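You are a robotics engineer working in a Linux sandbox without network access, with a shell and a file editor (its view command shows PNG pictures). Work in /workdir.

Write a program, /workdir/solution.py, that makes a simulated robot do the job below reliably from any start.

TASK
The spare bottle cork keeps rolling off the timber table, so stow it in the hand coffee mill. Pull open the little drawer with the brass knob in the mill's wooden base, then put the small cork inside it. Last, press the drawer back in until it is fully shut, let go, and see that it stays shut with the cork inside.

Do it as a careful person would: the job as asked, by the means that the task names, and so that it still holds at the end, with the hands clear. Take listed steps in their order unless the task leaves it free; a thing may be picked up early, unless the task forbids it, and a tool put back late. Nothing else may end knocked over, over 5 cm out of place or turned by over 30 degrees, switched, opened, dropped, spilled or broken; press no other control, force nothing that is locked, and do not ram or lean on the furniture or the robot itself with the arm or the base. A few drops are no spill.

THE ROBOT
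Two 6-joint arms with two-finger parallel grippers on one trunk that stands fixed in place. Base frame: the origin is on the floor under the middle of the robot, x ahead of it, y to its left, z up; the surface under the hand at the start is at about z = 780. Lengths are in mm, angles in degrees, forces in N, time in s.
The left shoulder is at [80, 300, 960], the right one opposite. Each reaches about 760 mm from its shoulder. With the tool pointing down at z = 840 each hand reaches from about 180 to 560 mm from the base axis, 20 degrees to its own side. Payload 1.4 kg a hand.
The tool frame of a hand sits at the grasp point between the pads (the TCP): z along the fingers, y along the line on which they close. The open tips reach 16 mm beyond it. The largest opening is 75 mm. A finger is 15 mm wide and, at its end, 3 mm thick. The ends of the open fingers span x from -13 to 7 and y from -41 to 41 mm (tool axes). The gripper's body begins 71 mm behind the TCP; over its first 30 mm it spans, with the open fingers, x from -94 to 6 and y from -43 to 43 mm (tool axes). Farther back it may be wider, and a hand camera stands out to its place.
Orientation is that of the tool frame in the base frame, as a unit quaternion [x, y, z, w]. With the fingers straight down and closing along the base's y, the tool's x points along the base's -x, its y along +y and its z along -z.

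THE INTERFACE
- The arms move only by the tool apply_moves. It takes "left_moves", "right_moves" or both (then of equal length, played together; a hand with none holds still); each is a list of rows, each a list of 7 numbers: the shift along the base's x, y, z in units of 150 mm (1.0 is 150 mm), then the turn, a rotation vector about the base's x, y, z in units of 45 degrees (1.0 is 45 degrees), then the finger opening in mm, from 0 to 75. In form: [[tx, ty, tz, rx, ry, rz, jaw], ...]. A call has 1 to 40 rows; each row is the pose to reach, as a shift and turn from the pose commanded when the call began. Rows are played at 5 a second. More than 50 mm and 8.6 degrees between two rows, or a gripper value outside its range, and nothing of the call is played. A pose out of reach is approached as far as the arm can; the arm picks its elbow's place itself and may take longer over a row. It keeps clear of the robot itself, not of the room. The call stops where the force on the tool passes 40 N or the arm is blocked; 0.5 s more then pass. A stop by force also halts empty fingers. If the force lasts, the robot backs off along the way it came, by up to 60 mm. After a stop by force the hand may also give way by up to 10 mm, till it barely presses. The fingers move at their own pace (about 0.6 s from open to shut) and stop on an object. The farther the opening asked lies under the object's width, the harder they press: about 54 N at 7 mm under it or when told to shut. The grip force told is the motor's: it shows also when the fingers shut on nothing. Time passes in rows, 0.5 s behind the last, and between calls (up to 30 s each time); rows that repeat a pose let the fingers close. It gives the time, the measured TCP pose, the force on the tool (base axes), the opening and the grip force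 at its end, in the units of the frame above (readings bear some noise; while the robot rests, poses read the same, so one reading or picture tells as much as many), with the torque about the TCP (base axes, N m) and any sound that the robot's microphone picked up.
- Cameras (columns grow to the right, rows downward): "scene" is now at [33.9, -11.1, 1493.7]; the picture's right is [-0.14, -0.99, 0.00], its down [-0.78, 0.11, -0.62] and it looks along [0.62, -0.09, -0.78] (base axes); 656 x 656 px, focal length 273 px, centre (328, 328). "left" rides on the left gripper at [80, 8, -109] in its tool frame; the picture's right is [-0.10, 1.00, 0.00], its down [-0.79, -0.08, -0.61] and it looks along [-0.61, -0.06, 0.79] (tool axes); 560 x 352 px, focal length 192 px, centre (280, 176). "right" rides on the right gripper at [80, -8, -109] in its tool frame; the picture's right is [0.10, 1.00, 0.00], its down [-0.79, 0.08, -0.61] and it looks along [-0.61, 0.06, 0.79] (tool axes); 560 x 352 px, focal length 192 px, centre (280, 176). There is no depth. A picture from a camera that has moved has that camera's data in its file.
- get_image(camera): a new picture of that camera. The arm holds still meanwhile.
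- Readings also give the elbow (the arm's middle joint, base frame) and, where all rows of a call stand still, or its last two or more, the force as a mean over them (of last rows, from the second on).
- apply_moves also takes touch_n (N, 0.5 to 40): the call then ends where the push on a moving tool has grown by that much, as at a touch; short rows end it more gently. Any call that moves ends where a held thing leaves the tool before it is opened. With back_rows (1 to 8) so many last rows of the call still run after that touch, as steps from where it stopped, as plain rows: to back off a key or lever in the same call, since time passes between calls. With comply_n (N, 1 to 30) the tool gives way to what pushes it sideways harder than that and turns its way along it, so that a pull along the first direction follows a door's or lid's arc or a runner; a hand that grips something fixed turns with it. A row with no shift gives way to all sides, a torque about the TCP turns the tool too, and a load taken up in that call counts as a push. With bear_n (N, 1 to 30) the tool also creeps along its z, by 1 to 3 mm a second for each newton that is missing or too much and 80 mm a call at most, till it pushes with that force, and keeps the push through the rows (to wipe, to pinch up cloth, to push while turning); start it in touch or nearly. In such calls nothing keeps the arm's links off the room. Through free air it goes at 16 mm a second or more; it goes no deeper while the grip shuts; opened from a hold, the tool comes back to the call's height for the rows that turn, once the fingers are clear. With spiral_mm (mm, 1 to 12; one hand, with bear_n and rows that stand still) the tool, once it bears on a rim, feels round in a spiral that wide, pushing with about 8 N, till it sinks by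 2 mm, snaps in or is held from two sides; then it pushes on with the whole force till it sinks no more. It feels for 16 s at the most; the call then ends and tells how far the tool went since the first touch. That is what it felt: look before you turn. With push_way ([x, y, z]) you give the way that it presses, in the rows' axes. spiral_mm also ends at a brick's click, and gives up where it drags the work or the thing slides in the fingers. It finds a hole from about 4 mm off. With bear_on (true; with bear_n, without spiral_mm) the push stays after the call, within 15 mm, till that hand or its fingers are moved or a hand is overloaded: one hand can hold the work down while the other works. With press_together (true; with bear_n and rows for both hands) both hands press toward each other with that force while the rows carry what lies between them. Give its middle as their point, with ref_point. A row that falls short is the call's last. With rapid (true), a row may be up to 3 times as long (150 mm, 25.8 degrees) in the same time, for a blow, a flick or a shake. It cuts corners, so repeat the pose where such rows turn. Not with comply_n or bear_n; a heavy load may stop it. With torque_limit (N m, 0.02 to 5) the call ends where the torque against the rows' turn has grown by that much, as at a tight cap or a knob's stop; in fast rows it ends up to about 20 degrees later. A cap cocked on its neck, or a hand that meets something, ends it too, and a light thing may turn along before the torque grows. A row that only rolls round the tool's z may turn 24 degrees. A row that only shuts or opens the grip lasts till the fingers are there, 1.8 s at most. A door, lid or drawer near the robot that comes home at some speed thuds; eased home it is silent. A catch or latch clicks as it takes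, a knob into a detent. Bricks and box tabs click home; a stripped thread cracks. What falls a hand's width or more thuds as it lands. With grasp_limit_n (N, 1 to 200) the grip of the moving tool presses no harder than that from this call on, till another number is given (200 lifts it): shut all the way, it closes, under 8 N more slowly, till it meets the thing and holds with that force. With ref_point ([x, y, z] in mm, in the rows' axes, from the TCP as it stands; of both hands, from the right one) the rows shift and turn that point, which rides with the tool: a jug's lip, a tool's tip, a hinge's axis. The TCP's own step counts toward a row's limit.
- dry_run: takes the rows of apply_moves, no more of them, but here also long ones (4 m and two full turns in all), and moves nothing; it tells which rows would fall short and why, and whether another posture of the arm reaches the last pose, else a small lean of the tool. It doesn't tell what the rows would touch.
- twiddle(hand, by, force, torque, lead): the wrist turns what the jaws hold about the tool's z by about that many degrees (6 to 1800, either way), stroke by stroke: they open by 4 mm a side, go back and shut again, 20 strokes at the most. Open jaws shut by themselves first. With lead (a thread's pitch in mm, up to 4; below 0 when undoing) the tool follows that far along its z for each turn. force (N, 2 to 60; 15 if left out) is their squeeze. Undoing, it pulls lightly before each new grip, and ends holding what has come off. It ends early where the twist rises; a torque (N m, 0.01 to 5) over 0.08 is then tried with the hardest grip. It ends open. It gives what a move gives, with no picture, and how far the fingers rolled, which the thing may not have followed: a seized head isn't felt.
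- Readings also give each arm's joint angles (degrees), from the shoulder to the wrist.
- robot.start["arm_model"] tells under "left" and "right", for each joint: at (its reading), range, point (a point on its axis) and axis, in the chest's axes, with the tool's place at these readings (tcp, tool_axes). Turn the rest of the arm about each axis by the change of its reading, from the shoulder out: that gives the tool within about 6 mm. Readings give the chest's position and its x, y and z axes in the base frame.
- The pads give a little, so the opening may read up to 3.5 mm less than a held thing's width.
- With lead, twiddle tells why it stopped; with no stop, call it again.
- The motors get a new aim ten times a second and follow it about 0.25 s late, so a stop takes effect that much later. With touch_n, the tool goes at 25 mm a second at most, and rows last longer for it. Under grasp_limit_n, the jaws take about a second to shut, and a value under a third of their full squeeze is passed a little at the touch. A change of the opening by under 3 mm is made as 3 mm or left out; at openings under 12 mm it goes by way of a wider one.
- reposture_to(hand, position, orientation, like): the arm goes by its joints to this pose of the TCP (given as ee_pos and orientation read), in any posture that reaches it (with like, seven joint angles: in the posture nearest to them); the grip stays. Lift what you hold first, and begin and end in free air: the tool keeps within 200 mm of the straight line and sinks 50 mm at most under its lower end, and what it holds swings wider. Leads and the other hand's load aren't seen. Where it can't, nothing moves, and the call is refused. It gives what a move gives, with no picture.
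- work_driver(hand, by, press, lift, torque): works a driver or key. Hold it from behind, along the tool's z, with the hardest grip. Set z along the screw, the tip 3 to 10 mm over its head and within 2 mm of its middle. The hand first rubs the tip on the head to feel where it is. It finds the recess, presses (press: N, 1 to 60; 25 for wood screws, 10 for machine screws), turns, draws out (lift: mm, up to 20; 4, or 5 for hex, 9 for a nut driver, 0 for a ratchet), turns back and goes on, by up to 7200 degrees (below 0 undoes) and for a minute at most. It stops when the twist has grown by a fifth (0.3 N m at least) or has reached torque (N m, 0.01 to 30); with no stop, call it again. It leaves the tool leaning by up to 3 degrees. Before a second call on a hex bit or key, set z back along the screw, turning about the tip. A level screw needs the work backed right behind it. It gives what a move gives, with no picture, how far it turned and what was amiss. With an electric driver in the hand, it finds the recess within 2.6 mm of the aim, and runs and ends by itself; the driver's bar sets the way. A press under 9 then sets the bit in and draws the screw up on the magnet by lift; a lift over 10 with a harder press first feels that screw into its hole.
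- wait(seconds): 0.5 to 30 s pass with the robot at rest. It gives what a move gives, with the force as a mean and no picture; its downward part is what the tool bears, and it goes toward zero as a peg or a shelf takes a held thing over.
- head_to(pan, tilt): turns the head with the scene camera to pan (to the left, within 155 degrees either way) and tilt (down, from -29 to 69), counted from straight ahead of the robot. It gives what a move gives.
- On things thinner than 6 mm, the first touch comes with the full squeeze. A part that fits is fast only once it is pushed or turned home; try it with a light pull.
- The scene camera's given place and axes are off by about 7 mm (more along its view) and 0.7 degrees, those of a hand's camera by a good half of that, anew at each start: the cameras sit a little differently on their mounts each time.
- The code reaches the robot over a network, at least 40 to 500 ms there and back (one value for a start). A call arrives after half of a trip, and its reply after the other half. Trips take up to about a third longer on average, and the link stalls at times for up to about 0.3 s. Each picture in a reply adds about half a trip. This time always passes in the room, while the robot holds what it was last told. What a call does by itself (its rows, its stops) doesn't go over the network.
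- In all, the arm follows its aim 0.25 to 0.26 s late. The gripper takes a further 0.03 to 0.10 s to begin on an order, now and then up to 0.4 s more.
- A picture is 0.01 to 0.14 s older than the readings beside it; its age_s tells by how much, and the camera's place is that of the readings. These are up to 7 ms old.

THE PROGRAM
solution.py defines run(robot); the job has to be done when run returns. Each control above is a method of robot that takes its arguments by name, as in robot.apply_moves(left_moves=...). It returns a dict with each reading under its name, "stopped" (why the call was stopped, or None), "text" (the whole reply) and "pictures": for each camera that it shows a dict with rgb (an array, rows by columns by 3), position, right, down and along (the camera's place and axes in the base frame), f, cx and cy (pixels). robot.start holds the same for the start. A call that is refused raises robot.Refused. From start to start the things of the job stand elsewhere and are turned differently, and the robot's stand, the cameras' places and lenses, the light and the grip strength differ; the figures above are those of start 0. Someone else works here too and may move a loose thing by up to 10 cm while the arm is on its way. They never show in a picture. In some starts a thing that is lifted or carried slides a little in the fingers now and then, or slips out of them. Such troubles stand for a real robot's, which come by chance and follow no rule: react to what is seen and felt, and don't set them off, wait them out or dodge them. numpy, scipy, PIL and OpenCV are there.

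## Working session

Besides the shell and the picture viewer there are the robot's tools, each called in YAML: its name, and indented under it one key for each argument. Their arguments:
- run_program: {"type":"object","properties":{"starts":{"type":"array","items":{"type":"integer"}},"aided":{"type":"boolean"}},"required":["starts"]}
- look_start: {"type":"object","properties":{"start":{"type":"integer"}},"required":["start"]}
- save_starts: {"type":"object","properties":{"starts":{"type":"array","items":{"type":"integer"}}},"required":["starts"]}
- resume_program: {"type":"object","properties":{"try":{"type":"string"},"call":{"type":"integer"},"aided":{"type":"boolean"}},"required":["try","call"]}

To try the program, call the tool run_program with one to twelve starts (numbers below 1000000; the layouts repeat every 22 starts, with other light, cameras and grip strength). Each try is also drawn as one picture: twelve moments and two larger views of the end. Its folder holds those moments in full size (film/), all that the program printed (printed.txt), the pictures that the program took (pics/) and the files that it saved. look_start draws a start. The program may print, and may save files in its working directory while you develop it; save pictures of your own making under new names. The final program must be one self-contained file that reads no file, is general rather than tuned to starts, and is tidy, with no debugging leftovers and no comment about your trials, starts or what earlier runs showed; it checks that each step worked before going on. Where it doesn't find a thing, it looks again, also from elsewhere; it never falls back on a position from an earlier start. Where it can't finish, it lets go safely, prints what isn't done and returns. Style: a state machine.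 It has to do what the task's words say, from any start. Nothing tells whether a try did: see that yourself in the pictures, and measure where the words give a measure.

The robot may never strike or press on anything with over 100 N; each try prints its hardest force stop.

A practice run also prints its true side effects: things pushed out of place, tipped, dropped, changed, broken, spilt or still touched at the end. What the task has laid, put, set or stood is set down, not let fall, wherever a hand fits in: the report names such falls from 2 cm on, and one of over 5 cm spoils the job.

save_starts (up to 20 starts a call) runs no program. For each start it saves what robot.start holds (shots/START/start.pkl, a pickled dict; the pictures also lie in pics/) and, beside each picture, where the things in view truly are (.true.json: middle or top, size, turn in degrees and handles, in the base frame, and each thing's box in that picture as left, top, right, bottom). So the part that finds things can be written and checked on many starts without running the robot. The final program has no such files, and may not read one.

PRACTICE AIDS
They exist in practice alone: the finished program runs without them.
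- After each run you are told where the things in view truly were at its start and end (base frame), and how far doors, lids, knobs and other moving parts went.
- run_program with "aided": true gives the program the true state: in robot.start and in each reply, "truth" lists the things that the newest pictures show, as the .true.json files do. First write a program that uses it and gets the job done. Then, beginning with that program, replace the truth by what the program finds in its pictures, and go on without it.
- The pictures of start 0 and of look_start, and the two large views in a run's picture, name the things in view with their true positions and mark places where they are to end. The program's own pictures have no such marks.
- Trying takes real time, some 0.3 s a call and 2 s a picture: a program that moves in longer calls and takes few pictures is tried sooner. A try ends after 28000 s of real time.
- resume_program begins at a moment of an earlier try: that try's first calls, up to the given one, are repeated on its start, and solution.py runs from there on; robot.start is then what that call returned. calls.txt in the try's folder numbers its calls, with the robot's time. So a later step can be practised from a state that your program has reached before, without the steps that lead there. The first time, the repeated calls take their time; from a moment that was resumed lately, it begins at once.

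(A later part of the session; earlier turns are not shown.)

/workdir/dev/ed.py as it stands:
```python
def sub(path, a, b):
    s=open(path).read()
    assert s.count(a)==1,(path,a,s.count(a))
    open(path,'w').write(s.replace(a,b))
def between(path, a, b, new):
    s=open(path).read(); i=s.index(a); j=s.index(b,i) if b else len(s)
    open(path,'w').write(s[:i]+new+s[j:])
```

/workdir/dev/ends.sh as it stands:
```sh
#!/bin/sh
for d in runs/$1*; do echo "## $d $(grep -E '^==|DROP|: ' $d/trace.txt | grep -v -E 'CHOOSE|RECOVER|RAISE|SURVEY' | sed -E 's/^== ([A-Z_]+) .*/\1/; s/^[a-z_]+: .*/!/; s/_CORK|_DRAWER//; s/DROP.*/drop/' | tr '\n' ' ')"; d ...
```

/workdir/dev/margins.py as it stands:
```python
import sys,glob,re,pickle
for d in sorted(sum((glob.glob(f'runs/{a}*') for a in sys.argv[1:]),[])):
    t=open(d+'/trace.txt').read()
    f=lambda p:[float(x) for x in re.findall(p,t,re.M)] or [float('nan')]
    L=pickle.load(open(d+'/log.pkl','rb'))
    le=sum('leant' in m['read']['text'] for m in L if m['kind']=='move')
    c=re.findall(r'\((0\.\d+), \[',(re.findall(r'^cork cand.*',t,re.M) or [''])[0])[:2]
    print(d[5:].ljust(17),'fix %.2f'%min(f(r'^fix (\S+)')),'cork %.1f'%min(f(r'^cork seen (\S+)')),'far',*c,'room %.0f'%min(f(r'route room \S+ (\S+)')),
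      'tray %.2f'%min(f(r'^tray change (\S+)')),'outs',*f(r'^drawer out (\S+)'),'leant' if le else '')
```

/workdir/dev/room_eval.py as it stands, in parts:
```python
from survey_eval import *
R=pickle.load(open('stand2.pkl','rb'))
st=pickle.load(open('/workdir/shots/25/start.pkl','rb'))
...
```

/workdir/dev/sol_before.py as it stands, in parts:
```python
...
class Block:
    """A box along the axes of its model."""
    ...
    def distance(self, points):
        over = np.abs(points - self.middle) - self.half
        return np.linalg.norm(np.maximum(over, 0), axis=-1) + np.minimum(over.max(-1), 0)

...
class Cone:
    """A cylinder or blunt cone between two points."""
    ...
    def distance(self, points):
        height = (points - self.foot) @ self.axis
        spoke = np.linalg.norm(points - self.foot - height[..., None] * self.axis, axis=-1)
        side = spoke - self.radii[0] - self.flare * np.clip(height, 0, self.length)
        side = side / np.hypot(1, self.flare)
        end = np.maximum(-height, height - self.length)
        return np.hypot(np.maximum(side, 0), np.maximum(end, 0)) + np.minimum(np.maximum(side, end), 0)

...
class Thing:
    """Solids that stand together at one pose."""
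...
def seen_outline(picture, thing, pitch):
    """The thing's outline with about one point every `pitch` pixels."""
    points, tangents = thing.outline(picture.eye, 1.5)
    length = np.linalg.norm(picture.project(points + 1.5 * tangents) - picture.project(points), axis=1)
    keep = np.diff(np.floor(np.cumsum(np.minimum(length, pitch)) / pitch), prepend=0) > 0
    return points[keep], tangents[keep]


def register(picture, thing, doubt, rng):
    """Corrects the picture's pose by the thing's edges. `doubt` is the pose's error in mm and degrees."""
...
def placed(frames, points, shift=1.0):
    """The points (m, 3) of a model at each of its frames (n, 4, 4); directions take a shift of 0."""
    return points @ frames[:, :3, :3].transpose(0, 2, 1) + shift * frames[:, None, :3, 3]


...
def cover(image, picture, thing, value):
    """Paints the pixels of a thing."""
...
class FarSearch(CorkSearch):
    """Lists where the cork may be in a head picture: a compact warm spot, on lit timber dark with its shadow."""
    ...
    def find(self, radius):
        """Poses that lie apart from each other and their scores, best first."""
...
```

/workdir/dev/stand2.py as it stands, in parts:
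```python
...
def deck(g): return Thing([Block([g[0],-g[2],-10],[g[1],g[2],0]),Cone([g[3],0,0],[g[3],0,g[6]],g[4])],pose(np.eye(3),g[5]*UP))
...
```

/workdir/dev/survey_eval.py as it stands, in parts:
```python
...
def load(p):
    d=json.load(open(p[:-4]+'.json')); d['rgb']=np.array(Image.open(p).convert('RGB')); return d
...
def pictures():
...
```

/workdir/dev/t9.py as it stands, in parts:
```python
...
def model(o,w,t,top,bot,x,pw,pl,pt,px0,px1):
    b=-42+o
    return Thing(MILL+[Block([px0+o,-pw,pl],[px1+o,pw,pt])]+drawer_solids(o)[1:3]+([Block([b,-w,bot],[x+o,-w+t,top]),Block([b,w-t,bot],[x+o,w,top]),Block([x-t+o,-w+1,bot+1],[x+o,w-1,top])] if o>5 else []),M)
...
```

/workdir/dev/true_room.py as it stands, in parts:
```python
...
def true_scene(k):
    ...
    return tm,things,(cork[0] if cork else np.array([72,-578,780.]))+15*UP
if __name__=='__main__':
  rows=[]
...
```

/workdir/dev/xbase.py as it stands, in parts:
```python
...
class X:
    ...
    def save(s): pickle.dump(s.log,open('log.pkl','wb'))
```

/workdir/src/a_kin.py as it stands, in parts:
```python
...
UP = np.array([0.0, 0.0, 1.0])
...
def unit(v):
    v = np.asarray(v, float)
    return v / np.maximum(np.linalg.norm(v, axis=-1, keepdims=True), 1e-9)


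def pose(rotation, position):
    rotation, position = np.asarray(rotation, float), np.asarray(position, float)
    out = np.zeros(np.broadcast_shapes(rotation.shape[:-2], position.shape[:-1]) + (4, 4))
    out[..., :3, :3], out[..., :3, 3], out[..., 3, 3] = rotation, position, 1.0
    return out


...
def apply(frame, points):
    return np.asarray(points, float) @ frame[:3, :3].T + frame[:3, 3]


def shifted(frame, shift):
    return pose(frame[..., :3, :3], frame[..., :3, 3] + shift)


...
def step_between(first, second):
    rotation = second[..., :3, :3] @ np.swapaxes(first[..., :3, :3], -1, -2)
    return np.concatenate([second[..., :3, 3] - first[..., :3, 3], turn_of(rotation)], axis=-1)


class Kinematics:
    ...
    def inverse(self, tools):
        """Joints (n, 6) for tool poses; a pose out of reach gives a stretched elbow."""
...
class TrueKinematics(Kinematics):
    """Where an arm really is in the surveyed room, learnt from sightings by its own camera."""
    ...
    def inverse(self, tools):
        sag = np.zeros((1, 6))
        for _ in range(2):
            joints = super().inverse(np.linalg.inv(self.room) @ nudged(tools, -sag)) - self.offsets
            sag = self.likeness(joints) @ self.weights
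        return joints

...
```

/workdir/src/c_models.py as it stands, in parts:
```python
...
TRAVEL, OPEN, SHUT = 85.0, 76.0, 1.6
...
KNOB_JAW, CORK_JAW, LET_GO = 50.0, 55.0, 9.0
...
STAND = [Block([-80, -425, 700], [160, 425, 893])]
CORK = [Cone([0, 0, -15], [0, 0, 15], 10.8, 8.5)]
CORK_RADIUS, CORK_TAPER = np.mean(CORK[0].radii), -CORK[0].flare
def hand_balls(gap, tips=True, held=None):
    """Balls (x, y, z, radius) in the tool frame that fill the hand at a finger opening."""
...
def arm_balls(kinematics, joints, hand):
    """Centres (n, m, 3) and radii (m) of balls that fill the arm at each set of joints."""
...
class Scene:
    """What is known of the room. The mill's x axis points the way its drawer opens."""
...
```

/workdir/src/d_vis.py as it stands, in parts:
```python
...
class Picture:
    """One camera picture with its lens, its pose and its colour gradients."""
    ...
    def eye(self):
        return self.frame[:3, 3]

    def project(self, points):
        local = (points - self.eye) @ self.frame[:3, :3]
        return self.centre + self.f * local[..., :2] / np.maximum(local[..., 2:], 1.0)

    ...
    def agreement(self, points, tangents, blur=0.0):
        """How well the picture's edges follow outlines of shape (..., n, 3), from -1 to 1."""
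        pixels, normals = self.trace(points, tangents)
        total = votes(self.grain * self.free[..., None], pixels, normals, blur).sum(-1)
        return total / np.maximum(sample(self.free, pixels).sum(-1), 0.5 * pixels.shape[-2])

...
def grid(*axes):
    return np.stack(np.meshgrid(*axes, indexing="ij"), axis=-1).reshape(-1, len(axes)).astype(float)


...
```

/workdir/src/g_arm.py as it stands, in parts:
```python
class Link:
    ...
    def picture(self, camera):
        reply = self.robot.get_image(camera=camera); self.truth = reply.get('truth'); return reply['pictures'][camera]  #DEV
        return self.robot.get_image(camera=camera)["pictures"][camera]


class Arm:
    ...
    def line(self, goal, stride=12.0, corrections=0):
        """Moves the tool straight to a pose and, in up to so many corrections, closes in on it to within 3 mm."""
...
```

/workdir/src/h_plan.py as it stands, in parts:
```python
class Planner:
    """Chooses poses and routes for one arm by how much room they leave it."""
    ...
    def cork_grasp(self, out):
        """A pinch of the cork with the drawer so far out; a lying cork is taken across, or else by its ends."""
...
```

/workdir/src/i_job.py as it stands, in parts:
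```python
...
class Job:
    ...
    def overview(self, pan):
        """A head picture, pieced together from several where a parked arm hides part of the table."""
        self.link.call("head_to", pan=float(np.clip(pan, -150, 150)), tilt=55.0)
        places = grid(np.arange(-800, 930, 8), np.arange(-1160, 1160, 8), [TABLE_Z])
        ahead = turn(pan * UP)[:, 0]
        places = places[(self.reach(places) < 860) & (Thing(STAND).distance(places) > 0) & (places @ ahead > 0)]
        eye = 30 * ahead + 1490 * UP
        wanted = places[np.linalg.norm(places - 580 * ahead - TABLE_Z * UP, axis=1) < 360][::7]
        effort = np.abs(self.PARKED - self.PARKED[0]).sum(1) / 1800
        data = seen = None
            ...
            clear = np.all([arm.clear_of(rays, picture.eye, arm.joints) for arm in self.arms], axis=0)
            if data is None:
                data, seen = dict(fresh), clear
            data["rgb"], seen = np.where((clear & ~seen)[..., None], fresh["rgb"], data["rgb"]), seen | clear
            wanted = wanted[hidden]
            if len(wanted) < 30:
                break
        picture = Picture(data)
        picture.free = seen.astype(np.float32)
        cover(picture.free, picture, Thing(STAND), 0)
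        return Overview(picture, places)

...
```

```bash
cd /workdir && cat > dev/true_plan.py <<'E'
from true_room import *
class A:
    def __init__(s,side): s.side=side; s.model=TrueKinematics(side,st)
def way(tools,steep): return unit(-tools[...,:3,2]*(1-steep)+steep*UP)
def pe(steep,backs=(0,30,60)):
    def pinch_ease(self, tools, things):
        stations = [(shifted(tools, back*way(tools,steep)), things) for back in backs] + [(shifted(tools, 35 * UP), things)]
        tips = placed(tools, hand_balls(CORK_JAW)[:, :3])
        beside = np.min([thing.distance(tips[:, hand_balls(CORK_JAW)[:, 2] > -20]) for thing in things], axis=(0, 2))
        ease = self.ease(stations, hand_balls(CORK_JAW, tips=False), 25)
        return ease + 2 * np.minimum(ease, 0) + np.minimum(beside - 25, 0)
    return pinch_ease
for k in range(22):
    tm,things,cork=true_scene(k)
    sc=Scene(); sc.mill=tm; sc.cork=pose(np.eye(3),cork); sc.clutter=[t for n,t in things.items() if n!='mill']
    for steep in (0,1):
        Planner.pinch_ease=pe(steep)
        for side in (('left','right') if k!=10 else ('right',)):
            p=Planner(A(side),sc); m,t=p.cork_grasp(0)
            if m>0: break
        m2=p.cork_grasp(TRAVEL)[0]
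        T=np.array([shifted(t,b*way(t,steep)) for b in(0,30,45)]); c,r=arm_balls(p.model,p.model.inverse(T),hand_balls(55))
        print(k,steep,side[0],round(m),round(m2),'pitch',round(np.degrees(np.arcsin(-t[2,2]))),{n:v for n,th in things.items() if (v:=round((th.distance(c)-r).min()))<30},end='   |  ')
    print()
E
cd dev && python true_plan.py
```

```text
0 0 l 22 22 pitch 83 {}   |  0 1 l 23 23 pitch 76 {'jug': 26, 'mug2': 26}   |  
1 0 l 26 20 pitch 60 {}   |  1 1 l 26 22 pitch 60 {}   |  
2 0 l 27 27 pitch 60 {}   |  2 1 l 27 27 pitch 60 {}   |  
3 0 l 19 19 pitch 56 {'mug2': 26, 'plate': 16}   |  3 1 l 18 18 pitch 55 {'mug2': 28, 'plate': 16}   |  
4 0 l 15 15 pitch 60 {'jug': 15, 'mug2': 18}   |  4 1 l 18 18 pitch 66 {'jug': 19, 'mug2': 19}   |  
5 0 l 26 22 pitch 61 {}   |  5 1 l 26 22 pitch 60 {}   |  
6 0 r 16 16 pitch 61 {'mug1': 26, 'plate': 13}   |  6 1 r 15 15 pitch 59 {'mug1': 26, 'plate': 12}   |  
7 0 l 26 23 pitch 60 {}   |  7 1 l 27 24 pitch 60 {}   |  
8 0 l 24 24 pitch 49 {'plate': 25}   |  8 1 l 24 24 pitch 48 {'plate': 26}   |  
9 0 l 27 27 pitch 60 {}   |  9 1 l 27 27 pitch 60 {}   |  
10 0 r 27 27 pitch 60 {}   |  10 1 r 27 27 pitch 60 {}   |  
11 0 l 17 16 pitch 45 {'mug2': 19}   |  11 1 l 16 16 pitch 44 {'mug2': 19}   |  
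12 0 l 26 26 pitch 58 {'plate': 23}   |  12 1 l 26 25 pitch 57 {'plate': 23}   |  
13 0 l 24 24 pitch 56 {'mug2': 25}   |  13 1 l 25 25 pitch 60 {'mug2': 27}   |  
14 0 l 6 -22 pitch 43 {'mug2': 16, 'mill': 15}   |  14 1 l 7 -17 pitch 44 {'mug2': 18, 'mill': 16}   |  
15 0 r 5 5 pitch 71 {'mug0': 16, 'plate': 13}   |  15 1 r 4 4 pitch 69 {'mug0': 14, 'plate': 13}   |  
16 0 l 27 -18 pitch 60 {'plate': 25}   |  16 1 l 27 -19 pitch 60 {'plate': 25}   |  
17 0 l 27 26 pitch 60 {}   |  17 1 l 27 26 pitch 60 {}   |  
18 0 l 27 26 pitch 60 {}   |  18 1 l 27 26 pitch 60 {}   |  
19 0 l 27 20 pitch 60 {}   |  19 1 l 27 22 pitch 60 {}   |  
20 0 l 27 18 pitch 60 {}   |  20 1 l 27 18 pitch 60 {}   |  
21 0 l 27 27 pitch 60 {}   |  21 1 l 27 27 pitch 60 {}   |  
```

```bash
cd /workdir && cat > dev/far_cal.py <<'E'
from true_room import *
R=pickle.load(open('stand2.pkl','rb')); P=pictures()
def one(s):
    pic=Picture(load(P[s])); pic.frame=R[s][3]; cover(pic.free,pic,Thing(STAND),0)
    tm,things,cork=true_scene(s%22); sc=Scene(); sc.mill=tm; sc.clutter=[t for n,t in things.items() if n!='mill']
    fr,scs=FarSearch(pic,sc.things(cork=False),sc.front).find(520)
    return (fr[0,:3,3]-cork),fr[0,2,2],scs[0]
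if __name__=='__main__':
    S=[s for s in R if R[s][0]]
    with Pool(2) as p: F=dict(zip(S,p.map(one,S)))
    pickle.dump(F,open('far_cal.pkl','wb'))
    for s,(e,u,sc) in sorted(F.items(),key=lambda kv:-np.linalg.norm(kv[1][0]))[:22]: print(s,s%22,e.round(1),round(u,1),round(float(sc),2))
    E=np.array([e for e,u,sc in F.values() if np.linalg.norm(e)<25]); print(len(E),E.mean(0),E.std(0),np.quantile(np.linalg.norm(E,axis=1),[.5,.9,1]))
E
cd dev && OMP_NUM_THREADS=1 OPENBLAS_NUM_THREADS=1 python far_cal.py
```

```text
181990 6 [244.  664.   -5.4] -0.1 0.23
256686 12 [-21.   5.   0.] 1.0 0.81
41275 3 [-21.   4.   0.] 1.0 0.68
10007 19 [-20.  -1.   0.] 1.0 0.66
9 9 [-19.   4.   0.] 1.0 0.81
872925 9 [-19.   4.   0.] 1.0 0.75
56 12 [-18.   5.   0.] 1.0 0.59
52 8 [-18.   2.   0.] 1.0 0.45
300026 12 [-18.   2.   0.] 1.0 0.64
45 1 [-18.   0.   0.] 1.0 0.65
67 1 [-18.   0.   0.] 1.0 0.66
190235 1 [-18.   0.   0.] 1.0 0.7
57 13 [-17.   3.   0.] 1.0 0.66
159648 16 [-17.  -1.   0.] 1.0 0.61
42 20 [-17.   0.   0.] 1.0 0.65
29 7 [-16.  -1.   0.] 1.0 0.69
31 9 [-16.   1.   0.] 1.0 0.57
46 2 [-16.  -1.   0.] 1.0 0.54
18 18 [-16.   1.   0.] 1.0 0.58
61 17 [-16.  -1.   0.] 1.0 0.65
249988 2 [-16.  -1.   0.] 1.0 0.65
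447856 2 [-16.  -1.   0.] 1.0 0.61
84 [-5.08333333  0.85714286 -0.38261674] [8.32410203 3.09047252 1.37954429] [ 3.         18.         21.58703314]
```

```bash
cd /workdir && cat > dev/far_crop.py <<'E'
from true_room import *
R=pickle.load(open('stand2.pkl','rb')); P=pictures(); F=pickle.load(open('far_cal.pkl','rb'))
S=sorted(F,key=lambda s:-np.linalg.norm(F[s][0])); S=S[:14]+[s for s in S[14:] if s%22 in(14,15,6,4)][:14]
W=np.zeros((4*200,7*200,3),np.uint8)
for i,s in enumerate(S):
    pic=Picture(load(P[s])); pic.frame=R[s][3]; tm,things,cork=true_scene(s%22)
    c=pic.project(cork); x,y=c.round().astype(int); im=cv2.resize(pic.rgb[y-18:y+22,x-20:x+20],None,fx=5,fy=5,interpolation=cv2.INTER_CUBIC)
    for p,col in((c,(0,255,0)),(pic.project(cork+F[s][0]),(255,0,0))):
        cv2.circle(im,tuple(((p-[x-20,y-18]+.5)*5).astype(int).tolist()),2,col,-1)
    cv2.putText(im,f'{s} {s%22}',(2,14),0,.5,(255,255,255),1); W[i//7*200:i//7*200+200,i%7*200:i%7*200+200]=im
Image.fromarray(W).save('m2.png')
E
cd dev && python far_crop.py
```

```text
(no output)
```

View /workdir/dev/m2.png

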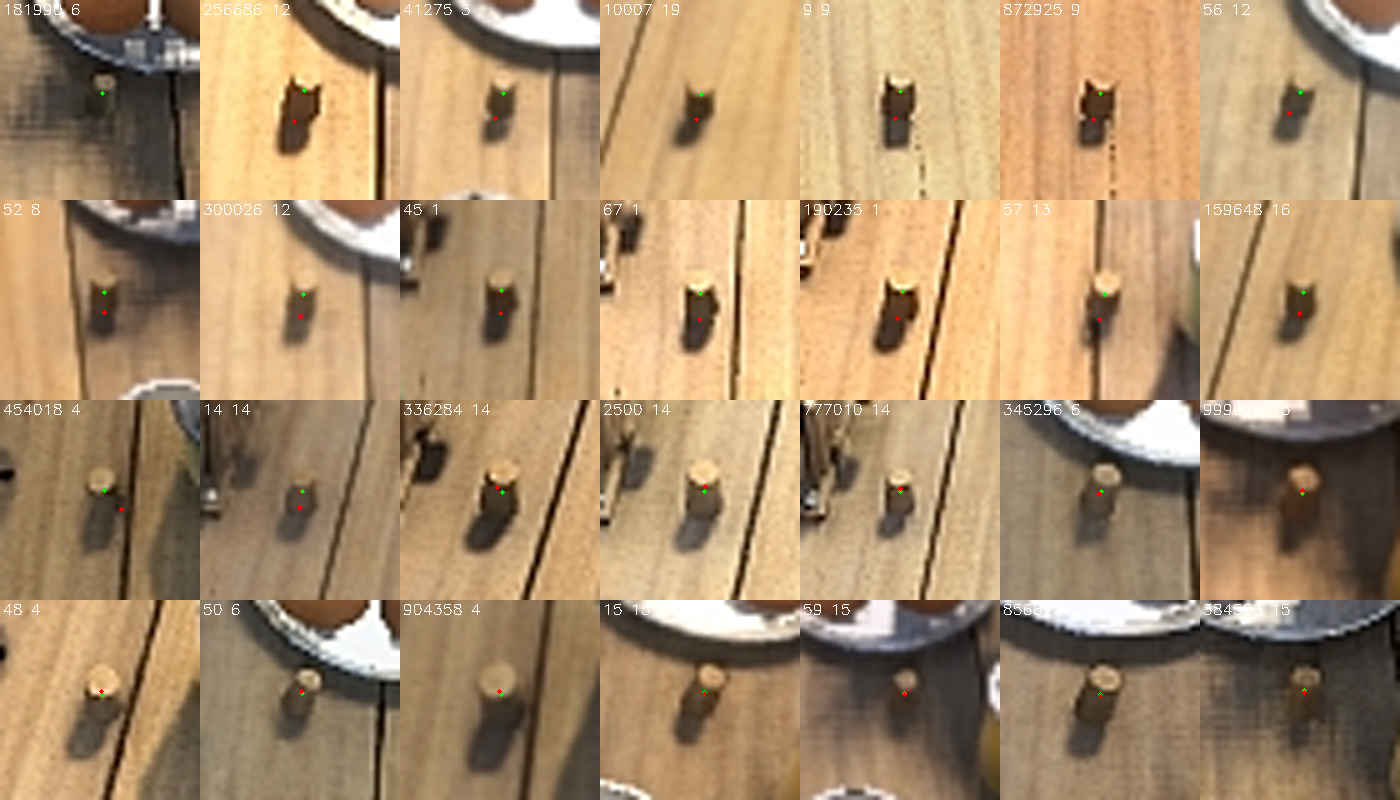

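```bash
cd /workdir && cat > dev/housing.py <<'E'
from true_room import *
from stand2 import deck,G
pic=Picture(load('/workdir/runs/026_start336284/pics/024_scene.png')); print(register(pic,deck(G),(7,.45),np.random.default_rng(0)))
h=pickle.load(open('/workdir/runs/026_start336284/held.pkl','rb'))
T=pose(Rotation.from_quat(h['left_orientation']).as_matrix(),h['left_ee_pos'])
cam=Picture(load('/workdir/runs/026_start336284/pics/023_left.png')).frame
x0,y0,k=335,255,9
im=cv2.resize((255*(pic.rgb[y0:y0+100,x0:x0+100]/255.)**.6).astype(np.uint8),None,fx=k,fy=k,interpolation=cv2.INTER_CUBIC); im2=im.copy()
px=lambda p:tuple(((pic.project(p)-[x0,y0]+.5)*k).astype(int).tolist())
for b in hand_balls(55)[:6]:
    p=apply(T,b[:3]); cv2.circle(im,px(p),int(b[3]*pic.f/((p-pic.eye)@pic.frame[:3,2])*k),(0,255,255),1)
C=grid([-13,13],[-13,13],[-24,-2])
for a in C:
    for b in C:
        if (a!=b).sum()==1: cv2.line(im,px(apply(cam,a)),px(apply(cam,b)),(255,0,0),1)
Image.fromarray(np.hstack([im2,im])).save('m2.png')
E
cd dev && python housing.py
```

```text
0.8330194531403313
```

View /workdir/dev/m2.png

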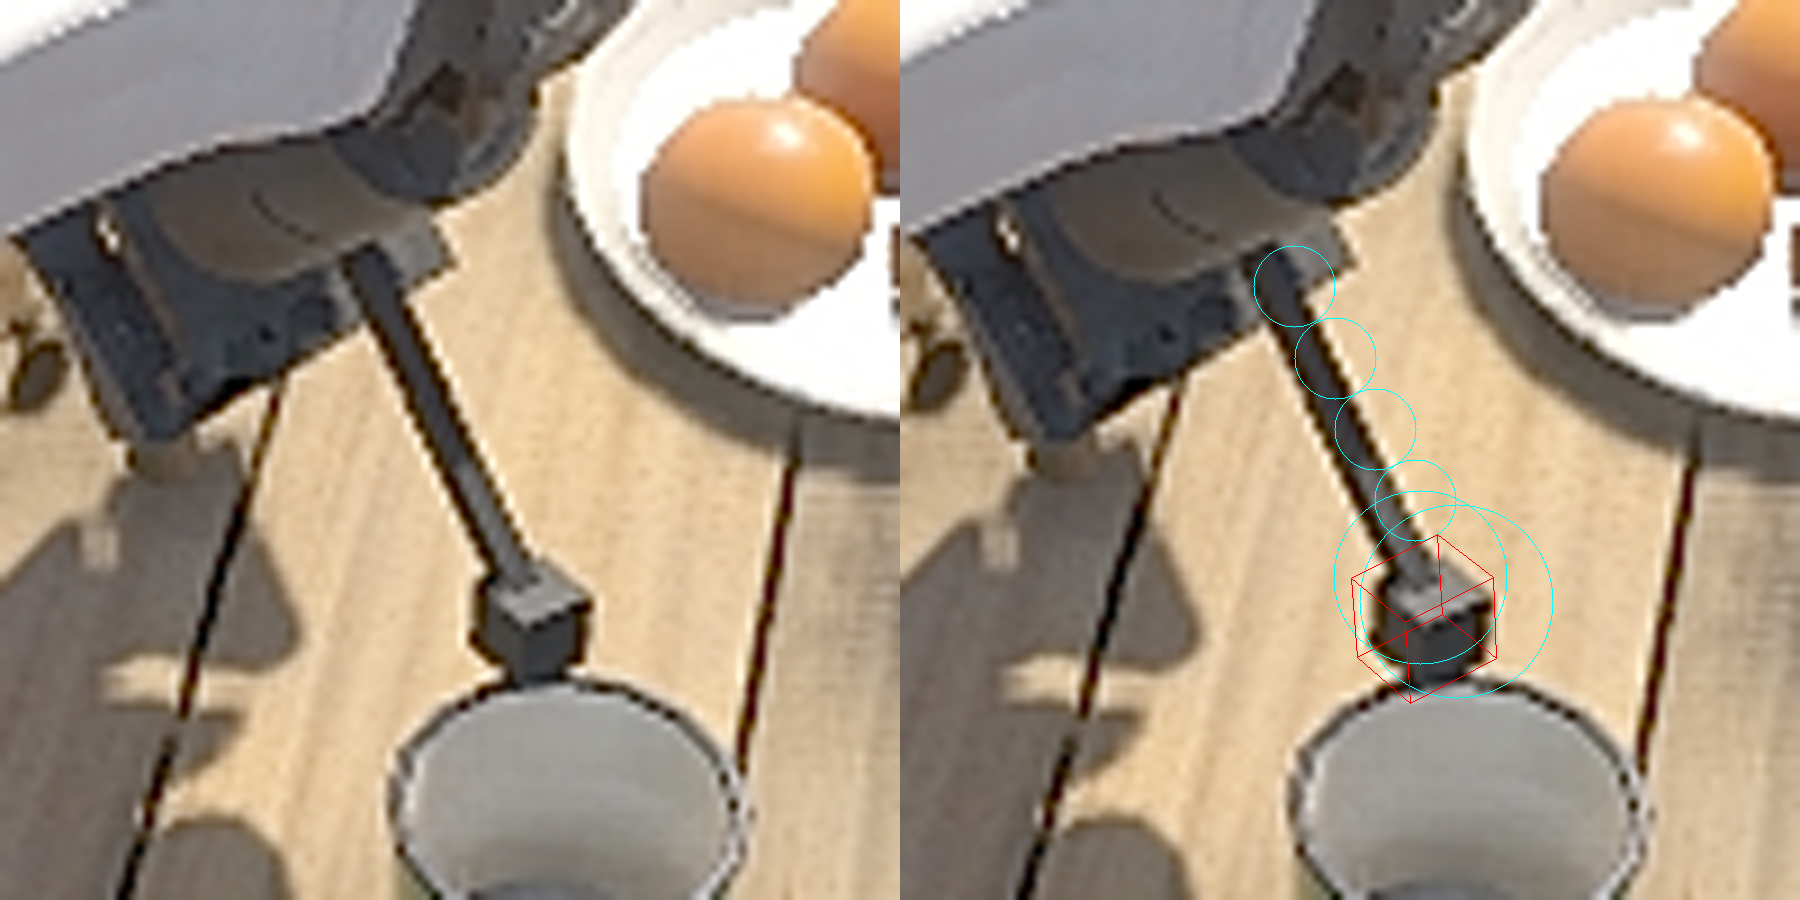

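```bash
cd /workdir && python - <<'E'
import sys; sys.path.insert(0,'dev')
from ed import *
sub('src/c_models.py','CORK = [Cone','''DECK = Thing([Block([-77.7, -427, -10], [161, 427, 0]), Cone([-44.8, 0, 0], [-44.8, 0, 4], 43.6)],
             pose(np.eye(3), 865.7 * UP))
CORK = [Cone''')
sub('src/i_job.py','''        picture.free = seen.astype(np.float32)
''','''        picture.free, given = seen.astype(np.float32), picture.frame
        if register(picture, DECK, (7, 0.45), self.rng) < 0.5:
            picture.frame = given
        print('deck', step_between(given, picture.frame), picture.agreement(*seen_outline(picture, DECK, 1.0)))  #DEV
''')
sub('src/i_job.py','"""A head picture, pieced together from several where a parked arm hides part of the table."""',
 '"""A head picture, pieced together where a parked arm hides the table, and posed by the robot\'s own deck."""')
E
./build.sh dev; cd dev; sed -i 's/^G=.*/G=[-77.7,161,427,-44.8,43.6,865.7,4]/' stand2.py && OMP_NUM_THREADS=1 OPENBLAS_NUM_THREADS=1 python stand2.py | head -7; python -c "
print([400004//22*22+22*i+k for i,k in enumerate((14,15,6,10,4,14))])"
```

```text
85 mill mean [ 0.51  0.27 -0.36] sd [1.31 0.76 0.51] max [3.9 2.8 1.6]
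juice jug rel 92 mean [ 1.9 -4.3] sd [2.4 2.6] q [ 5.   7.8 11.8 16.9]
juice jug abs 92 mean [ 2.3 -2.4] sd [2.5 1.8] q [ 3.7  5.8  8.2 13.4]
enamel mug rel 158 mean [ 2.9 -2.5] sd [4.7 2.6] q [ 4.7 10.9 12.4 16.3]
enamel mug abs 158 mean [ 1.  -1.2] sd [2.7 2.2] q [3.6 5.3 6.5 7.2]
enamel plate rel 79 mean [-1.7  1. ] sd [3.2 1.4] q [3.4 6.  7.3 8.3]
enamel plate abs 79 mean [-3.4  0.9] sd [1.7 0.7] q [3.4 5.7 6.4 8.1]
[400018, 400041, 400054, 400080, 400096, 400128]
```

run_program:
  starts: [336284,2500,777010,999013,400018,400041,400054,400080,400096]

```text
start 336284: the program ran to its end; ended at 222 s after 105 calls; force stops 0; side effects: none; picture: runs/027_start336284/film.png
truly, at the start (base frame, mm): coffee mill drawer middle [630.0, 220.0, 818.0], slid to 0.0 (shut 0.0, open 85.0); cork middle [569.0, 127.0, 795.0], turned -50.0 degrees; coffee mill drawer top [630.0, 242.0, 798.0], turned 0.0 degrees; juice jug middle [390.0, 228.0, 865.0], turned 90.0 degrees; enamel mug middle [526.0, -169.0, 820.0], turned -104.0 degrees; enamel mug middle [411.0, -26.0, 820.0], turned -126.0 degrees; coffee mill grind screw middle [630.0, 197.0, 896.0], turned to -0.0 degrees (shut 0.0, open 120.0); coffee mill crank middle [709.0, 250.0, 957.0], turned to -0.0 degrees (shut 0.0, open 360.0); orange half middle [708.0, -101.0, 804.0], turned 0.0 degrees; enamel plate middle [730.0, -63.0, 789.0], turned 0.0 degrees; orange half middle [708.0, -25.0, 804.0], turned 0.0 degrees
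truly, at the end (base frame, mm): coffee mill drawer middle [630.0, 220.0, 818.0], slid to 0.0 (shut 0.0, open 85.0); juice jug middle [390.0, 228.0, 865.0], turned 90.0 degrees
truly, parts that move: coffee mill drawer slides from 0 (shut) to 85 (open) mm: 0 at the start, 0 to 85 on the way, 0 at the end; coffee mill grind screw turns from 0 (shut) to 120 (open) degrees: -0 at the start, -0 to -0 on the way, -0 at the end; coffee mill crank turns from 0 (shut) to 360 (open) degrees: -0 at the start, -0 to -0 on the way, -0 at the end; citrus press ram slides from 0 (shut) to 60 (open) mm: -0 at the start, -0 to -0 on the way, -0 at the end

start 2500: the program ran to its end; ended at 233 s after 100 calls; force stops 0; side effects: none; picture: runs/027_start2500/film.png
truly, at the start (base frame, mm): coffee mill drawer middle [630.0, 220.0, 818.0], slid to 0.0 (shut 0.0, open 85.0); cork middle [569.0, 127.0, 795.0], turned -50.0 degrees; coffee mill drawer top [630.0, 242.0, 798.0], turned 0.0 degrees; juice jug middle [390.0, 228.0, 865.0], turned 90.0 degrees; enamel mug middle [526.0, -169.0, 820.0], turned -104.0 degrees; enamel mug middle [411.0, -26.0, 820.0], turned -126.0 degrees; coffee mill grind screw middle [630.0, 197.0, 896.0], turned to -0.0 degrees (shut 0.0, open 120.0); coffee mill crank middle [709.0, 250.0, 957.0], turned to -0.0 degrees (shut 0.0, open 360.0); orange half middle [708.0, -101.0, 804.0], turned 0.0 degrees; enamel plate middle [730.0, -63.0, 789.0], turned 0.0 degrees; orange half middle [708.0, -25.0, 804.0], turned 0.0 degrees
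truly, at the end (base frame, mm): coffee mill drawer middle [630.0, 220.0, 818.0], slid to 0.0 (shut 0.0, open 85.0); juice jug middle [390.0, 228.0, 865.0], turned 90.0 degrees
truly, parts that move: coffee mill drawer slides from 0 (shut) to 85 (open) mm: 0 at the start, 0 to 84.5 on the way, 0 at the end; coffee mill grind screw turns from 0 (shut) to 120 (open) degrees: -0 at the start, -0 to -0 on the way, -0 at the end; coffee mill crank turns from 0 (shut) to 360 (open) degrees: -0 at the start, -0 to -0 on the way, -0 at the end; citrus press ram slides from 0 (shut) to 60 (open) mm: -0 at the start, -0 to -0 on the way, -0 at the end; citrus press lever turns from 0 (shut) to 100 (open) degrees: -0 at the start, -0 to -0 on the way, -0 at the end

start 777010: the program ran to its end; ended at 218 s after 104 calls; force stops 0; side effects: none; picture: runs/027_start777010/film.png
truly, at the start (base frame, mm): coffee mill drawer middle [630.0, 220.0, 818.0], slid to 0.0 (shut 0.0, open 85.0); cork middle [569.0, 127.0, 795.0], turned -50.0 degrees; coffee mill drawer top [630.0, 242.0, 798.0], turned 0.0 degrees; juice jug middle [390.0, 228.0, 865.0], turned 90.0 degrees; enamel mug middle [526.0, -169.0, 820.0], turned -104.0 degrees; enamel mug middle [411.0, -26.0, 820.0], turned -126.0 degrees; coffee mill grind screw middle [630.0, 197.0, 896.0], turned to -0.0 degrees (shut 0.0, open 120.0); coffee mill crank middle [709.0, 250.0, 957.0], turned to -0.0 degrees (shut 0.0, open 360.0); orange half middle [708.0, -101.0, 804.0], turned 0.0 degrees; enamel plate middle [730.0, -63.0, 789.0], turned 0.0 degrees; orange half middle [708.0, -25.0, 804.0], turned 0.0 degrees
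truly, at the end (base frame, mm): coffee mill drawer middle [630.0, 220.0, 818.0], slid to 0.0 (shut 0.0, open 85.0); juice jug middle [390.0, 228.0, 865.0], turned 90.0 degrees
truly, parts that move: coffee mill drawer slides from 0 (shut) to 85 (open) mm: 0 at the start, 0 to 85 on the way, 0 at the end; coffee mill grind screw turns from 0 (shut) to 120 (open) degrees: -0 at the start, -0 to -0 on the way, -0 at the end; coffee mill crank turns from 0 (shut) to 360 (open) degrees: -0 at the start, -0 to -0 on the way, -0 at the end; citrus press ram slides from 0 (shut) to 60 (open) mm: -0 at the start, -0 to -0 on the way, -0 at the end; citrus press lever turns from 0 (shut) to 100 (open) degrees: -0 at the start, -0 to -0 on the way, -0 at the end

start 999013: the program ran to its end; ended at 249 s after 107 calls; force stops 0; side effects: none; picture: runs/027_start999013/film.png
truly, at the start (base frame, mm): coffee mill drawer middle [630.0, 220.0, 818.0], slid to 0.0 (shut 0.0, open 85.0); cork middle [588.0, -137.0, 795.0], turned 2.0 degrees; enamel mug middle [526.0, -239.0, 820.0], turned -104.0 degrees; juice jug middle [390.0, 228.0, 865.0], turned 90.0 degrees; enamel mug middle [411.0, -96.0, 820.0], turned -126.0 degrees; coffee mill grind screw middle [630.0, 197.0, 896.0], turned to -0.0 degrees (shut 0.0, open 120.0); orange half middle [708.0, -171.0, 804.0], turned 0.0 degrees; coffee mill crank middle [709.0, 250.0, 957.0], turned to -0.0 degrees (shut 0.0, open 360.0); orange half middle [708.0, -95.0, 804.0], turned 0.0 degrees; enamel plate middle [730.0, -133.0, 789.0], turned 0.0 degrees; orange half middle [774.0, -133.0, 804.0], turned 0.0 degrees
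truly, at the end (base frame, mm): coffee mill drawer middle [630.0, 220.0, 818.0], slid to 0.0 (shut 0.0, open 85.0); juice jug middle [390.0, 228.0, 865.0], turned 90.0 degrees; enamel mug middle [526.0, -239.0, 820.0], turned -104.0 degrees
truly, parts that move: coffee mill drawer slides from 0 (shut) to 85 (open) mm: 0 at the start, 0 to 85 on the way, 0 at the end; coffee mill grind screw turns from 0 (shut) to 120 (open) degrees: -0 at the start, -0 to -0 on the way, -0 at the end; coffee mill crank turns from 0 (shut) to 360 (open) degrees: -0 at the start, -0 to -0 on the way, -0 at the end; citrus press ram slides from 0 (shut) to 60 (open) mm: -0 at the start, -0 to -0 on the way, -0 at the end; citrus press lever turns from 0 (shut) to 100 (open) degrees: -0 at the start, -0 to -0 on the way, -0 at the end

start 400018: the program ran to its end; ended at 222 s after 102 calls; force stops 0; side effects: none; picture: runs/027_start400018/film.png
truly, at the start (base frame, mm): coffee mill drawer middle [630.0, 220.0, 818.0], slid to 0.0 (shut 0.0, open 85.0); cork middle [569.0, 127.0, 795.0], turned -50.0 degrees; coffee mill drawer top [630.0, 242.0, 798.0], turned 0.0 degrees; juice jug middle [390.0, 228.0, 865.0], turned 90.0 degrees; enamel mug middle [526.0, -169.0, 820.0], turned -104.0 degrees; enamel mug middle [411.0, -26.0, 820.0], turned -126.0 degrees; coffee mill grind screw middle [630.0, 197.0, 896.0], turned to -0.0 degrees (shut 0.0, open 120.0); coffee mill crank middle [709.0, 250.0, 957.0], turned to -0.0 degrees (shut 0.0, open 360.0); orange half middle [708.0, -101.0, 804.0], turned 0.0 degrees; enamel plate middle [730.0, -63.0, 789.0], turned 0.0 degrees; orange half middle [708.0, -25.0, 804.0], turned 0.0 degrees
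truly, at the end (base frame, mm): coffee mill drawer middle [630.0, 220.0, 818.0], slid to -0.0 (shut 0.0, open 85.0); juice jug middle [390.0, 228.0, 865.0], turned 90.0 degrees
truly, parts that move: coffee mill drawer slides from 0 (shut) to 85 (open) mm: 0 at the start, 0 to 85 on the way, -0 at the end; coffee mill grind screw turns from 0 (shut) to 120 (open) degrees: -0 at the start, -0 to -0 on the way, -0 at the end; coffee mill crank turns from 0 (shut) to 360 (open) degrees: -0 at the start, -0 to -0 on the way, -0 at the end; citrus press ram slides from 0 (shut) to 60 (open) mm: -0 at the start, -0 to -0 on the way, -0 at the end

start 400041: the program ran to its end; ended at 254 s after 106 calls; force stops 0; side effects: none; picture: runs/027_start400041/film.png
truly, at the start (base frame, mm): coffee mill drawer middle [630.0, 220.0, 818.0], slid to 0.0 (shut 0.0, open 85.0); cork middle [588.0, -137.0, 795.0], turned 2.0 degrees; enamel mug middle [526.0, -239.0, 820.0], turned -104.0 degrees; juice jug middle [390.0, 228.0, 865.0], turned 90.0 degrees; enamel mug middle [411.0, -96.0, 820.0], turned -126.0 degrees; coffee mill grind screw middle [630.0, 197.0, 896.0], turned to -0.0 degrees (shut 0.0, open 120.0); orange half middle [708.0, -171.0, 804.0], turned 0.0 degrees; coffee mill crank middle [709.0, 250.0, 957.0], turned to -0.0 degrees (shut 0.0, open 360.0); orange half middle [708.0, -95.0, 804.0], turned 0.0 degrees; enamel plate middle [730.0, -133.0, 789.0], turned 0.0 degrees; orange half middle [774.0, -133.0, 804.0], turned 0.0 degrees
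truly, at the end (base frame, mm): coffee mill drawer middle [630.0, 220.0, 818.0], slid to 0.0 (shut 0.0, open 85.0); juice jug middle [390.0, 228.0, 865.0], turned 90.0 degrees; enamel mug middle [526.0, -239.0, 820.0], turned -104.0 degrees
truly, parts that move: coffee mill drawer slides from 0 (shut) to 85 (open) mm: 0 at the start, 0 to 85 on the way, 0 at the end; coffee mill grind screw turns from 0 (shut) to 120 (open) degrees: -0 at the start, -0 to -0 on the way, -0 at the end; coffee mill crank turns from 0 (shut) to 360 (open) degrees: -0 at the start, -0 to -0 on the way, -0 at the end; citrus press ram slides from 0 (shut) to 60 (open) mm: -0 at the start, -0 to -0 on the way, -0 at the end; citrus press lever turns from 0 (shut) to 100 (open) degrees: -0 at the start, -0 to -0 on the way, -0 at the end

start 400054: the program ran to its end; ended at 254 s after 107 calls; force stops 0; side effects: none; picture: runs/027_start400054/film.png
truly, at the start (base frame, mm): coffee mill drawer middle [630.0, 220.0, 818.0], slid to 0.0 (shut 0.0, open 85.0); cork middle [604.0, -144.0, 795.0], turned 22.0 degrees; coffee mill drawer top [630.0, 242.0, 798.0], turned 0.0 degrees; enamel mug middle [526.0, -296.0, 820.0], turned -104.0 degrees; juice jug middle [390.0, 228.0, 865.0], turned 90.0 degrees; enamel mug middle [411.0, -153.0, 820.0], turned -126.0 degrees; coffee mill grind screw middle [630.0, 197.0, 896.0], turned to -0.0 degrees (shut 0.0, open 120.0); orange half middle [708.0, -228.0, 804.0], turned 0.0 degrees; orange half middle [708.0, -152.0, 804.0], turned 0.0 degrees; enamel plate middle [730.0, -190.0, 789.0], turned 0.0 degrees; coffee mill crank middle [709.0, 250.0, 957.0], turned to -0.0 degrees (shut 0.0, open 360.0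); orange half middle [774.0, -190.0, 804.0], turned 0.0 degrees
truly, at the end (base frame, mm): coffee mill drawer middle [630.0, 220.0, 818.0], slid to 0.0 (shut 0.0, open 85.0); juice jug middle [390.0, 228.0, 865.0], turned 90.0 degrees; enamel mug middle [526.0, -296.0, 820.0], turned -104.0 degrees
truly, parts that move: coffee mill drawer slides from 0 (shut) to 85 (open) mm: 0 at the start, 0 to 85 on the way, 0 at the end; coffee mill grind screw turns from 0 (shut) to 120 (open) degrees: -0 at the start, -0 to -0 on the way, -0 at the end; coffee mill crank turns from 0 (shut) to 360 (open) degrees: -0 at the start, -0 to -0 on the way, -0 at the end; citrus press ram slides from 0 (shut) to 60 (open) mm: -0 at the start, -0 to -0 on the way, -0 at the end; citrus press lever turns from 0 (shut) to 100 (open) degrees: -0 at the start, -0 to -0 on the way, -0 at the end

start 400080: the program ran to its end; ended at 258 s after 97 calls; force stops 0; side effects: none; picture: runs/027_start400080/film.png
truly, at the start (base frame, mm): coffee mill drawer middle [270.0, -680.0, 818.0], slid to 0.0 (shut 0.0, open 85.0); juice jug middle [278.0, -440.0, 865.0], turned 0.0 degrees; coffee mill grind screw middle [247.0, -680.0, 896.0], turned to -0.0 degrees (shut 0.0, open 120.0)
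truly, at the end (base frame, mm): coffee mill drawer middle [270.0, -680.0, 818.0], slid to 0.0 (shut 0.0, open 85.0); coffee mill grind screw middle [247.0, -680.0, 896.0], turned to -0.0 degrees (shut 0.0, open 120.0); coffee mill crank middle [300.0, -759.0, 957.0], turned to -0.0 degrees (shut 0.0, open 360.0); juice jug middle [278.0, -440.0, 865.0], turned 0.0 degrees; citrus press ram middle [270.0, -970.0, 1006.0], slid to -0.0 (shut 0.0, open 60.0); enamel mug middle [-48.0, -461.0, 820.0], turned 144.0 degrees
truly, parts that move: coffee mill drawer slides from 0 (shut) to 85 (open) mm: 0 at the start, 0 to 83.3 on the way, 0 at the end; coffee mill grind screw turns from 0 (shut) to 120 (open) degrees: -0 at the start, -0 to -0 on the way, -0 at the end; coffee mill crank turns from 0 (shut) to 360 (open) degrees: -0 at the start, -0 to -0 on the way, -0 at the end; citrus press ram slides from 0 (shut) to 60 (open) mm: -0 at the start, -0 to -0 on the way, -0 at the end; citrus press lever turns from 0 (shut) to 100 (open) degrees: -0 at the start, -0 to -0 on the way, -0 at the end

start 400096: the program ran to its end; ended at 201 s after 90 calls; force stops 0; side effects: none; picture: runs/027_start400096/film.png
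truly, at the start (base frame, mm): coffee mill drawer middle [630.0, 220.0, 818.0], slid to 0.0 (shut 0.0, open 85.0); cork middle [325.0, 114.0, 795.0], turned -75.0 degrees; coffee mill drawer top [630.0, 242.0, 798.0], turned 0.0 degrees; juice jug middle [390.0, 228.0, 865.0], turned 90.0 degrees; enamel mug middle [464.0, -126.0, 820.0], turned -104.0 degrees; coffee mill grind screw middle [630.0, 197.0, 896.0], turned to -0.0 degrees (shut 0.0, open 120.0); enamel mug middle [349.0, 17.0, 820.0], turned -126.0 degrees; orange half middle [646.0, -58.0, 804.0], turned 0.0 degrees; coffee mill crank middle [709.0, 250.0, 957.0], turned to -0.0 degrees (shut 0.0, open 360.0); enamel plate middle [668.0, -20.0, 789.0], turned 0.0 degrees; orange half middle [646.0, 18.0, 804.0], turned 0.0 degrees; orange half middle [712.0, -20.0, 804.0], turned 0.0 degrees
truly, at the end (base frame, mm): coffee mill drawer middle [630.0, 220.0, 818.0], slid to -0.0 (shut 0.0, open 85.0); juice jug middle [390.0, 228.0, 865.0], turned 90.0 degrees
truly, parts that move: coffee mill drawer slides from 0 (shut) to 85 (open) mm: 0 at the start, 0 to 85 on the way, -0 at the end; coffee mill grind screw turns from 0 (shut) to 120 (open) degrees: -0 at the start, -0 to -0 on the way, -0 at the end; coffee mill crank turns from 0 (shut) to 360 (open) degrees: -0 at the start, -0 to -0 on the way, -0 at the end; citrus press ram slides from 0 (shut) to 60 (open) mm: -0 at the start, -0 to -0 on the way, -0 at the end; citrus press lever turns from 0 (shut) to 100 (open) degrees: -0 at the start, -0 to -0 on the way, -0 at the end
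```

```bash
cd /workdir && dev/ends.sh 027; python dev/margins.py 027; grep deck runs/027*/trace.txt | cut -c6-; grep '^mill' runs/027*/trace.txt | cut -c6-; cd dev; python true_room.py 027 12
```

```text
## runs/027_start2500 SIGHT PICK SET_DOWN SIGHT OPEN CHECK_OPEN SIGHT PICK STOW LOOK_IN SHUT CHECK_SHUT RETIRE 
## runs/027_start336284 SIGHT PICK SET_DOWN SIGHT OPEN CHECK_OPEN SIGHT PICK STOW LOOK_IN SHUT CHECK_SHUT RETIRE 
## runs/027_start400018 SIGHT PICK SET_DOWN SIGHT OPEN CHECK_OPEN SIGHT PICK STOW LOOK_IN SHUT CHECK_SHUT RETIRE 
## runs/027_start400041 SIGHT OPEN CHECK_OPEN SIGHT PICK SET_DOWN SIGHT PICK STOW LOOK_IN SHUT CHECK_SHUT RETIRE 
## runs/027_start400054 SIGHT OPEN CHECK_OPEN SIGHT PICK SET_DOWN SIGHT PICK STOW LOOK_IN SHUT CHECK_SHUT RETIRE 
## runs/027_start400080 SIGHT OPEN CHECK_OPEN SIGHT PICK STOW LOOK_IN SHUT CHECK_SHUT RETIRE 
## runs/027_start400096 SIGHT OPEN CHECK_OPEN SIGHT PICK STOW LOOK_IN SHUT CHECK_SHUT RETIRE 
## runs/027_start777010 SIGHT PICK SET_DOWN SIGHT OPEN CHECK_OPEN SIGHT PICK STOW LOOK_IN SHUT CHECK_SHUT RETIRE 
## runs/027_start999013 SIGHT OPEN CHECK_OPEN SIGHT PICK SET_DOWN SIGHT PICK STOW LOOK_IN SHUT CHECK_SHUT RETIRE 
027_start2500     fix 0.53 cork 7.4 far 0.65 0.2 room 14 tray 0.89 outs 0.75 0.0 82.0 82.75 0.0 0.5 
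027_start336284   fix 0.54 cork 5.9 far 0.67 0.32 room 11 tray 0.98 outs 0.25 0.0 84.5 84.5 -0.25 0.75 
027_start400018   fix 0.49 cork 8.3 far 0.58 0.19 room 12 tray 1.00 outs 0.25 -0.25 85.5 84.75 0.0 0.25 
027_start400041   fix 0.53 cork 8.2 far 0.39 0.2 room 11 tray 0.72 outs 0.5 -2.25 84.5 83.75 0.25 -0.25 
027_start400054   fix 0.53 cork 7.9 far 0.47 0.2 room 14 tray 0.89 outs 0.5 -1.0 83.25 83.0 -0.25 0.0 
027_start400080   fix 0.51 cork 6.5 far 0.69 0.3 room 23 tray 1.00 outs -0.75 0.5 82.5 82.5 -0.25 -0.5 
027_start400096   fix 0.53 cork 6.9 far 0.3 0.19 room 14 tray 0.74 outs -0.25 -1.0 84.75 83.25 0.25 0.0 
027_start777010   fix 0.53 cork 9.8 far 0.55 0.2 room 14 tray 0.90 outs 0.0 0.0 83.5 83.25 0.25 -0.25 
027_start999013   fix 0.52 cork 6.1 far 0.58 0.22 room 11 tray 1.14 outs 0.75 -0.5 83.25 84.0 -0.25 -0.25 
027_start2500/trace.txt:deck [ 0.5 -2.7 -4.2 -0.3  0.4 -0.3] 0.8391707915462986
027_start336284/trace.txt:deck [ -0.4   4.8 -15.6   0.5   0.4   0.1] 0.8870942064098416
027_start400018/trace.txt:deck [-0.7 -0.2  4.9  0.1  0.2 -0. ] 0.8314650401921813
027_start400041/trace.txt:deck [ -0.9  -1.  -12.8  -0.1   0.3  -0.5] 0.8224476094260272
027_start400054/trace.txt:deck [-3.9 -3.  -7.8 -0.4 -0.1  0.2] 0.809014106433176
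027_start400080/trace.txt:deck [ 3.3  9.   3.8 -0.3  0.2 -0.1] 0.7711247419551203
027_start400080/trace.txt:deck [ 4.9  9.2  3.4 -0.4  0.1 -0.2] 0.7405852373192817
027_start400096/trace.txt:deck [-6.3  0.5 -5.9 -0.3  0.   0.3] 0.7610443026905859
027_start400096/trace.txt:deck [-5.4  4.6 -5.  -0.4  0.1  0.3] 0.8213322723114789
027_start777010/trace.txt:deck [  4.7  -0.3 -17.   -0.2   0.   -0.3] 0.8232018117222276
027_start999013/trace.txt:deck [ 9.9 -5.1  2.3  0.5 -0.  -0. ] 0.8335648868277867
027_start2500/trace.txt:mill [632. 251. 780.] [ -0.   -0.  -90.1]
027_start336284/trace.txt:mill [633.4 252.6 780. ] [  0.   -0.  -89.9]
027_start400018/trace.txt:mill [628.1 250.3 780. ] [  0.   -0.  -90.8]
027_start400041/trace.txt:mill [633.7 252.  780. ] [ -0.   -0.  -90.3]
027_start400054/trace.txt:mill [630.4 250.3 780. ] [  0.   -0.  -89.8]
027_start400080/trace.txt:mill [ 300.6 -681.5  780. ] [   0.    -0.  -179.3]
027_start400096/trace.txt:mill [632.  250.9 780. ] [  0.   -0.  -90.3]
027_start777010/trace.txt:mill [631.6 250.8 780. ] [  0.    0.  -89.5]
027_start999013/trace.txt:mill [627.6 250.3 780. ] [  0.   -0.  -90.9]
4 14 027_start336284 {'jug': 64, 'mug': 4, 'pla': 59, 'mil': 15} [-14.0, -9.0, 1.0] [4.0, 3.0]
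7 14 027_start2500 {'jug': 63, 'mug': 7, 'pla': 59, 'mil': 15} [-6.0, -5.0, 2.0] [2.0, 1.0]
7 14 027_start400018 {'jug': 62, 'mug': 7, 'pla': 60, 'mil': 14} [-4.0, -5.0, 1.0] [-13.0, -3.0]
9 6 027_start400054 {'mug': 33, 'jug': 99, 'pla': 9, 'mil': 99} [-1.0, 8.0, 3.0] [-4.0, 1.0]
13 14 027_start777010 {'jug': 60, 'mug': 13, 'pla': 60, 'mil': 16} [-7.0, -3.0, 0.0] [3.0, 1.0]
13 15 027_start999013 {'mug': 14, 'jug': 99, 'pla': 13, 'mil': 99} [2.0, 5.0, 8.0] [-1.0, 0.0]
14 15 027_start400041 {'mug': 14, 'jug': 99, 'pla': 14, 'mil': 99} [-8.0, 5.0, 10.0] [2.0, -1.0]
16 4 027_start400096 {'jug': 16, 'mug': 27, 'pla': 99, 'mil': 99} [-0.0, 5.0, 1.0] [2.0, 2.0]
38 10 027_start400080 {'jug': 38, 'mil': 86} [2.0, -1.0, 2.0] [-2.0, 16.0]
9 [(14, 14), (15, 14), (15, 14), (16, 14), (86, 10), (99, 4), (99, 6), (99, 15), (99, 15)]
```

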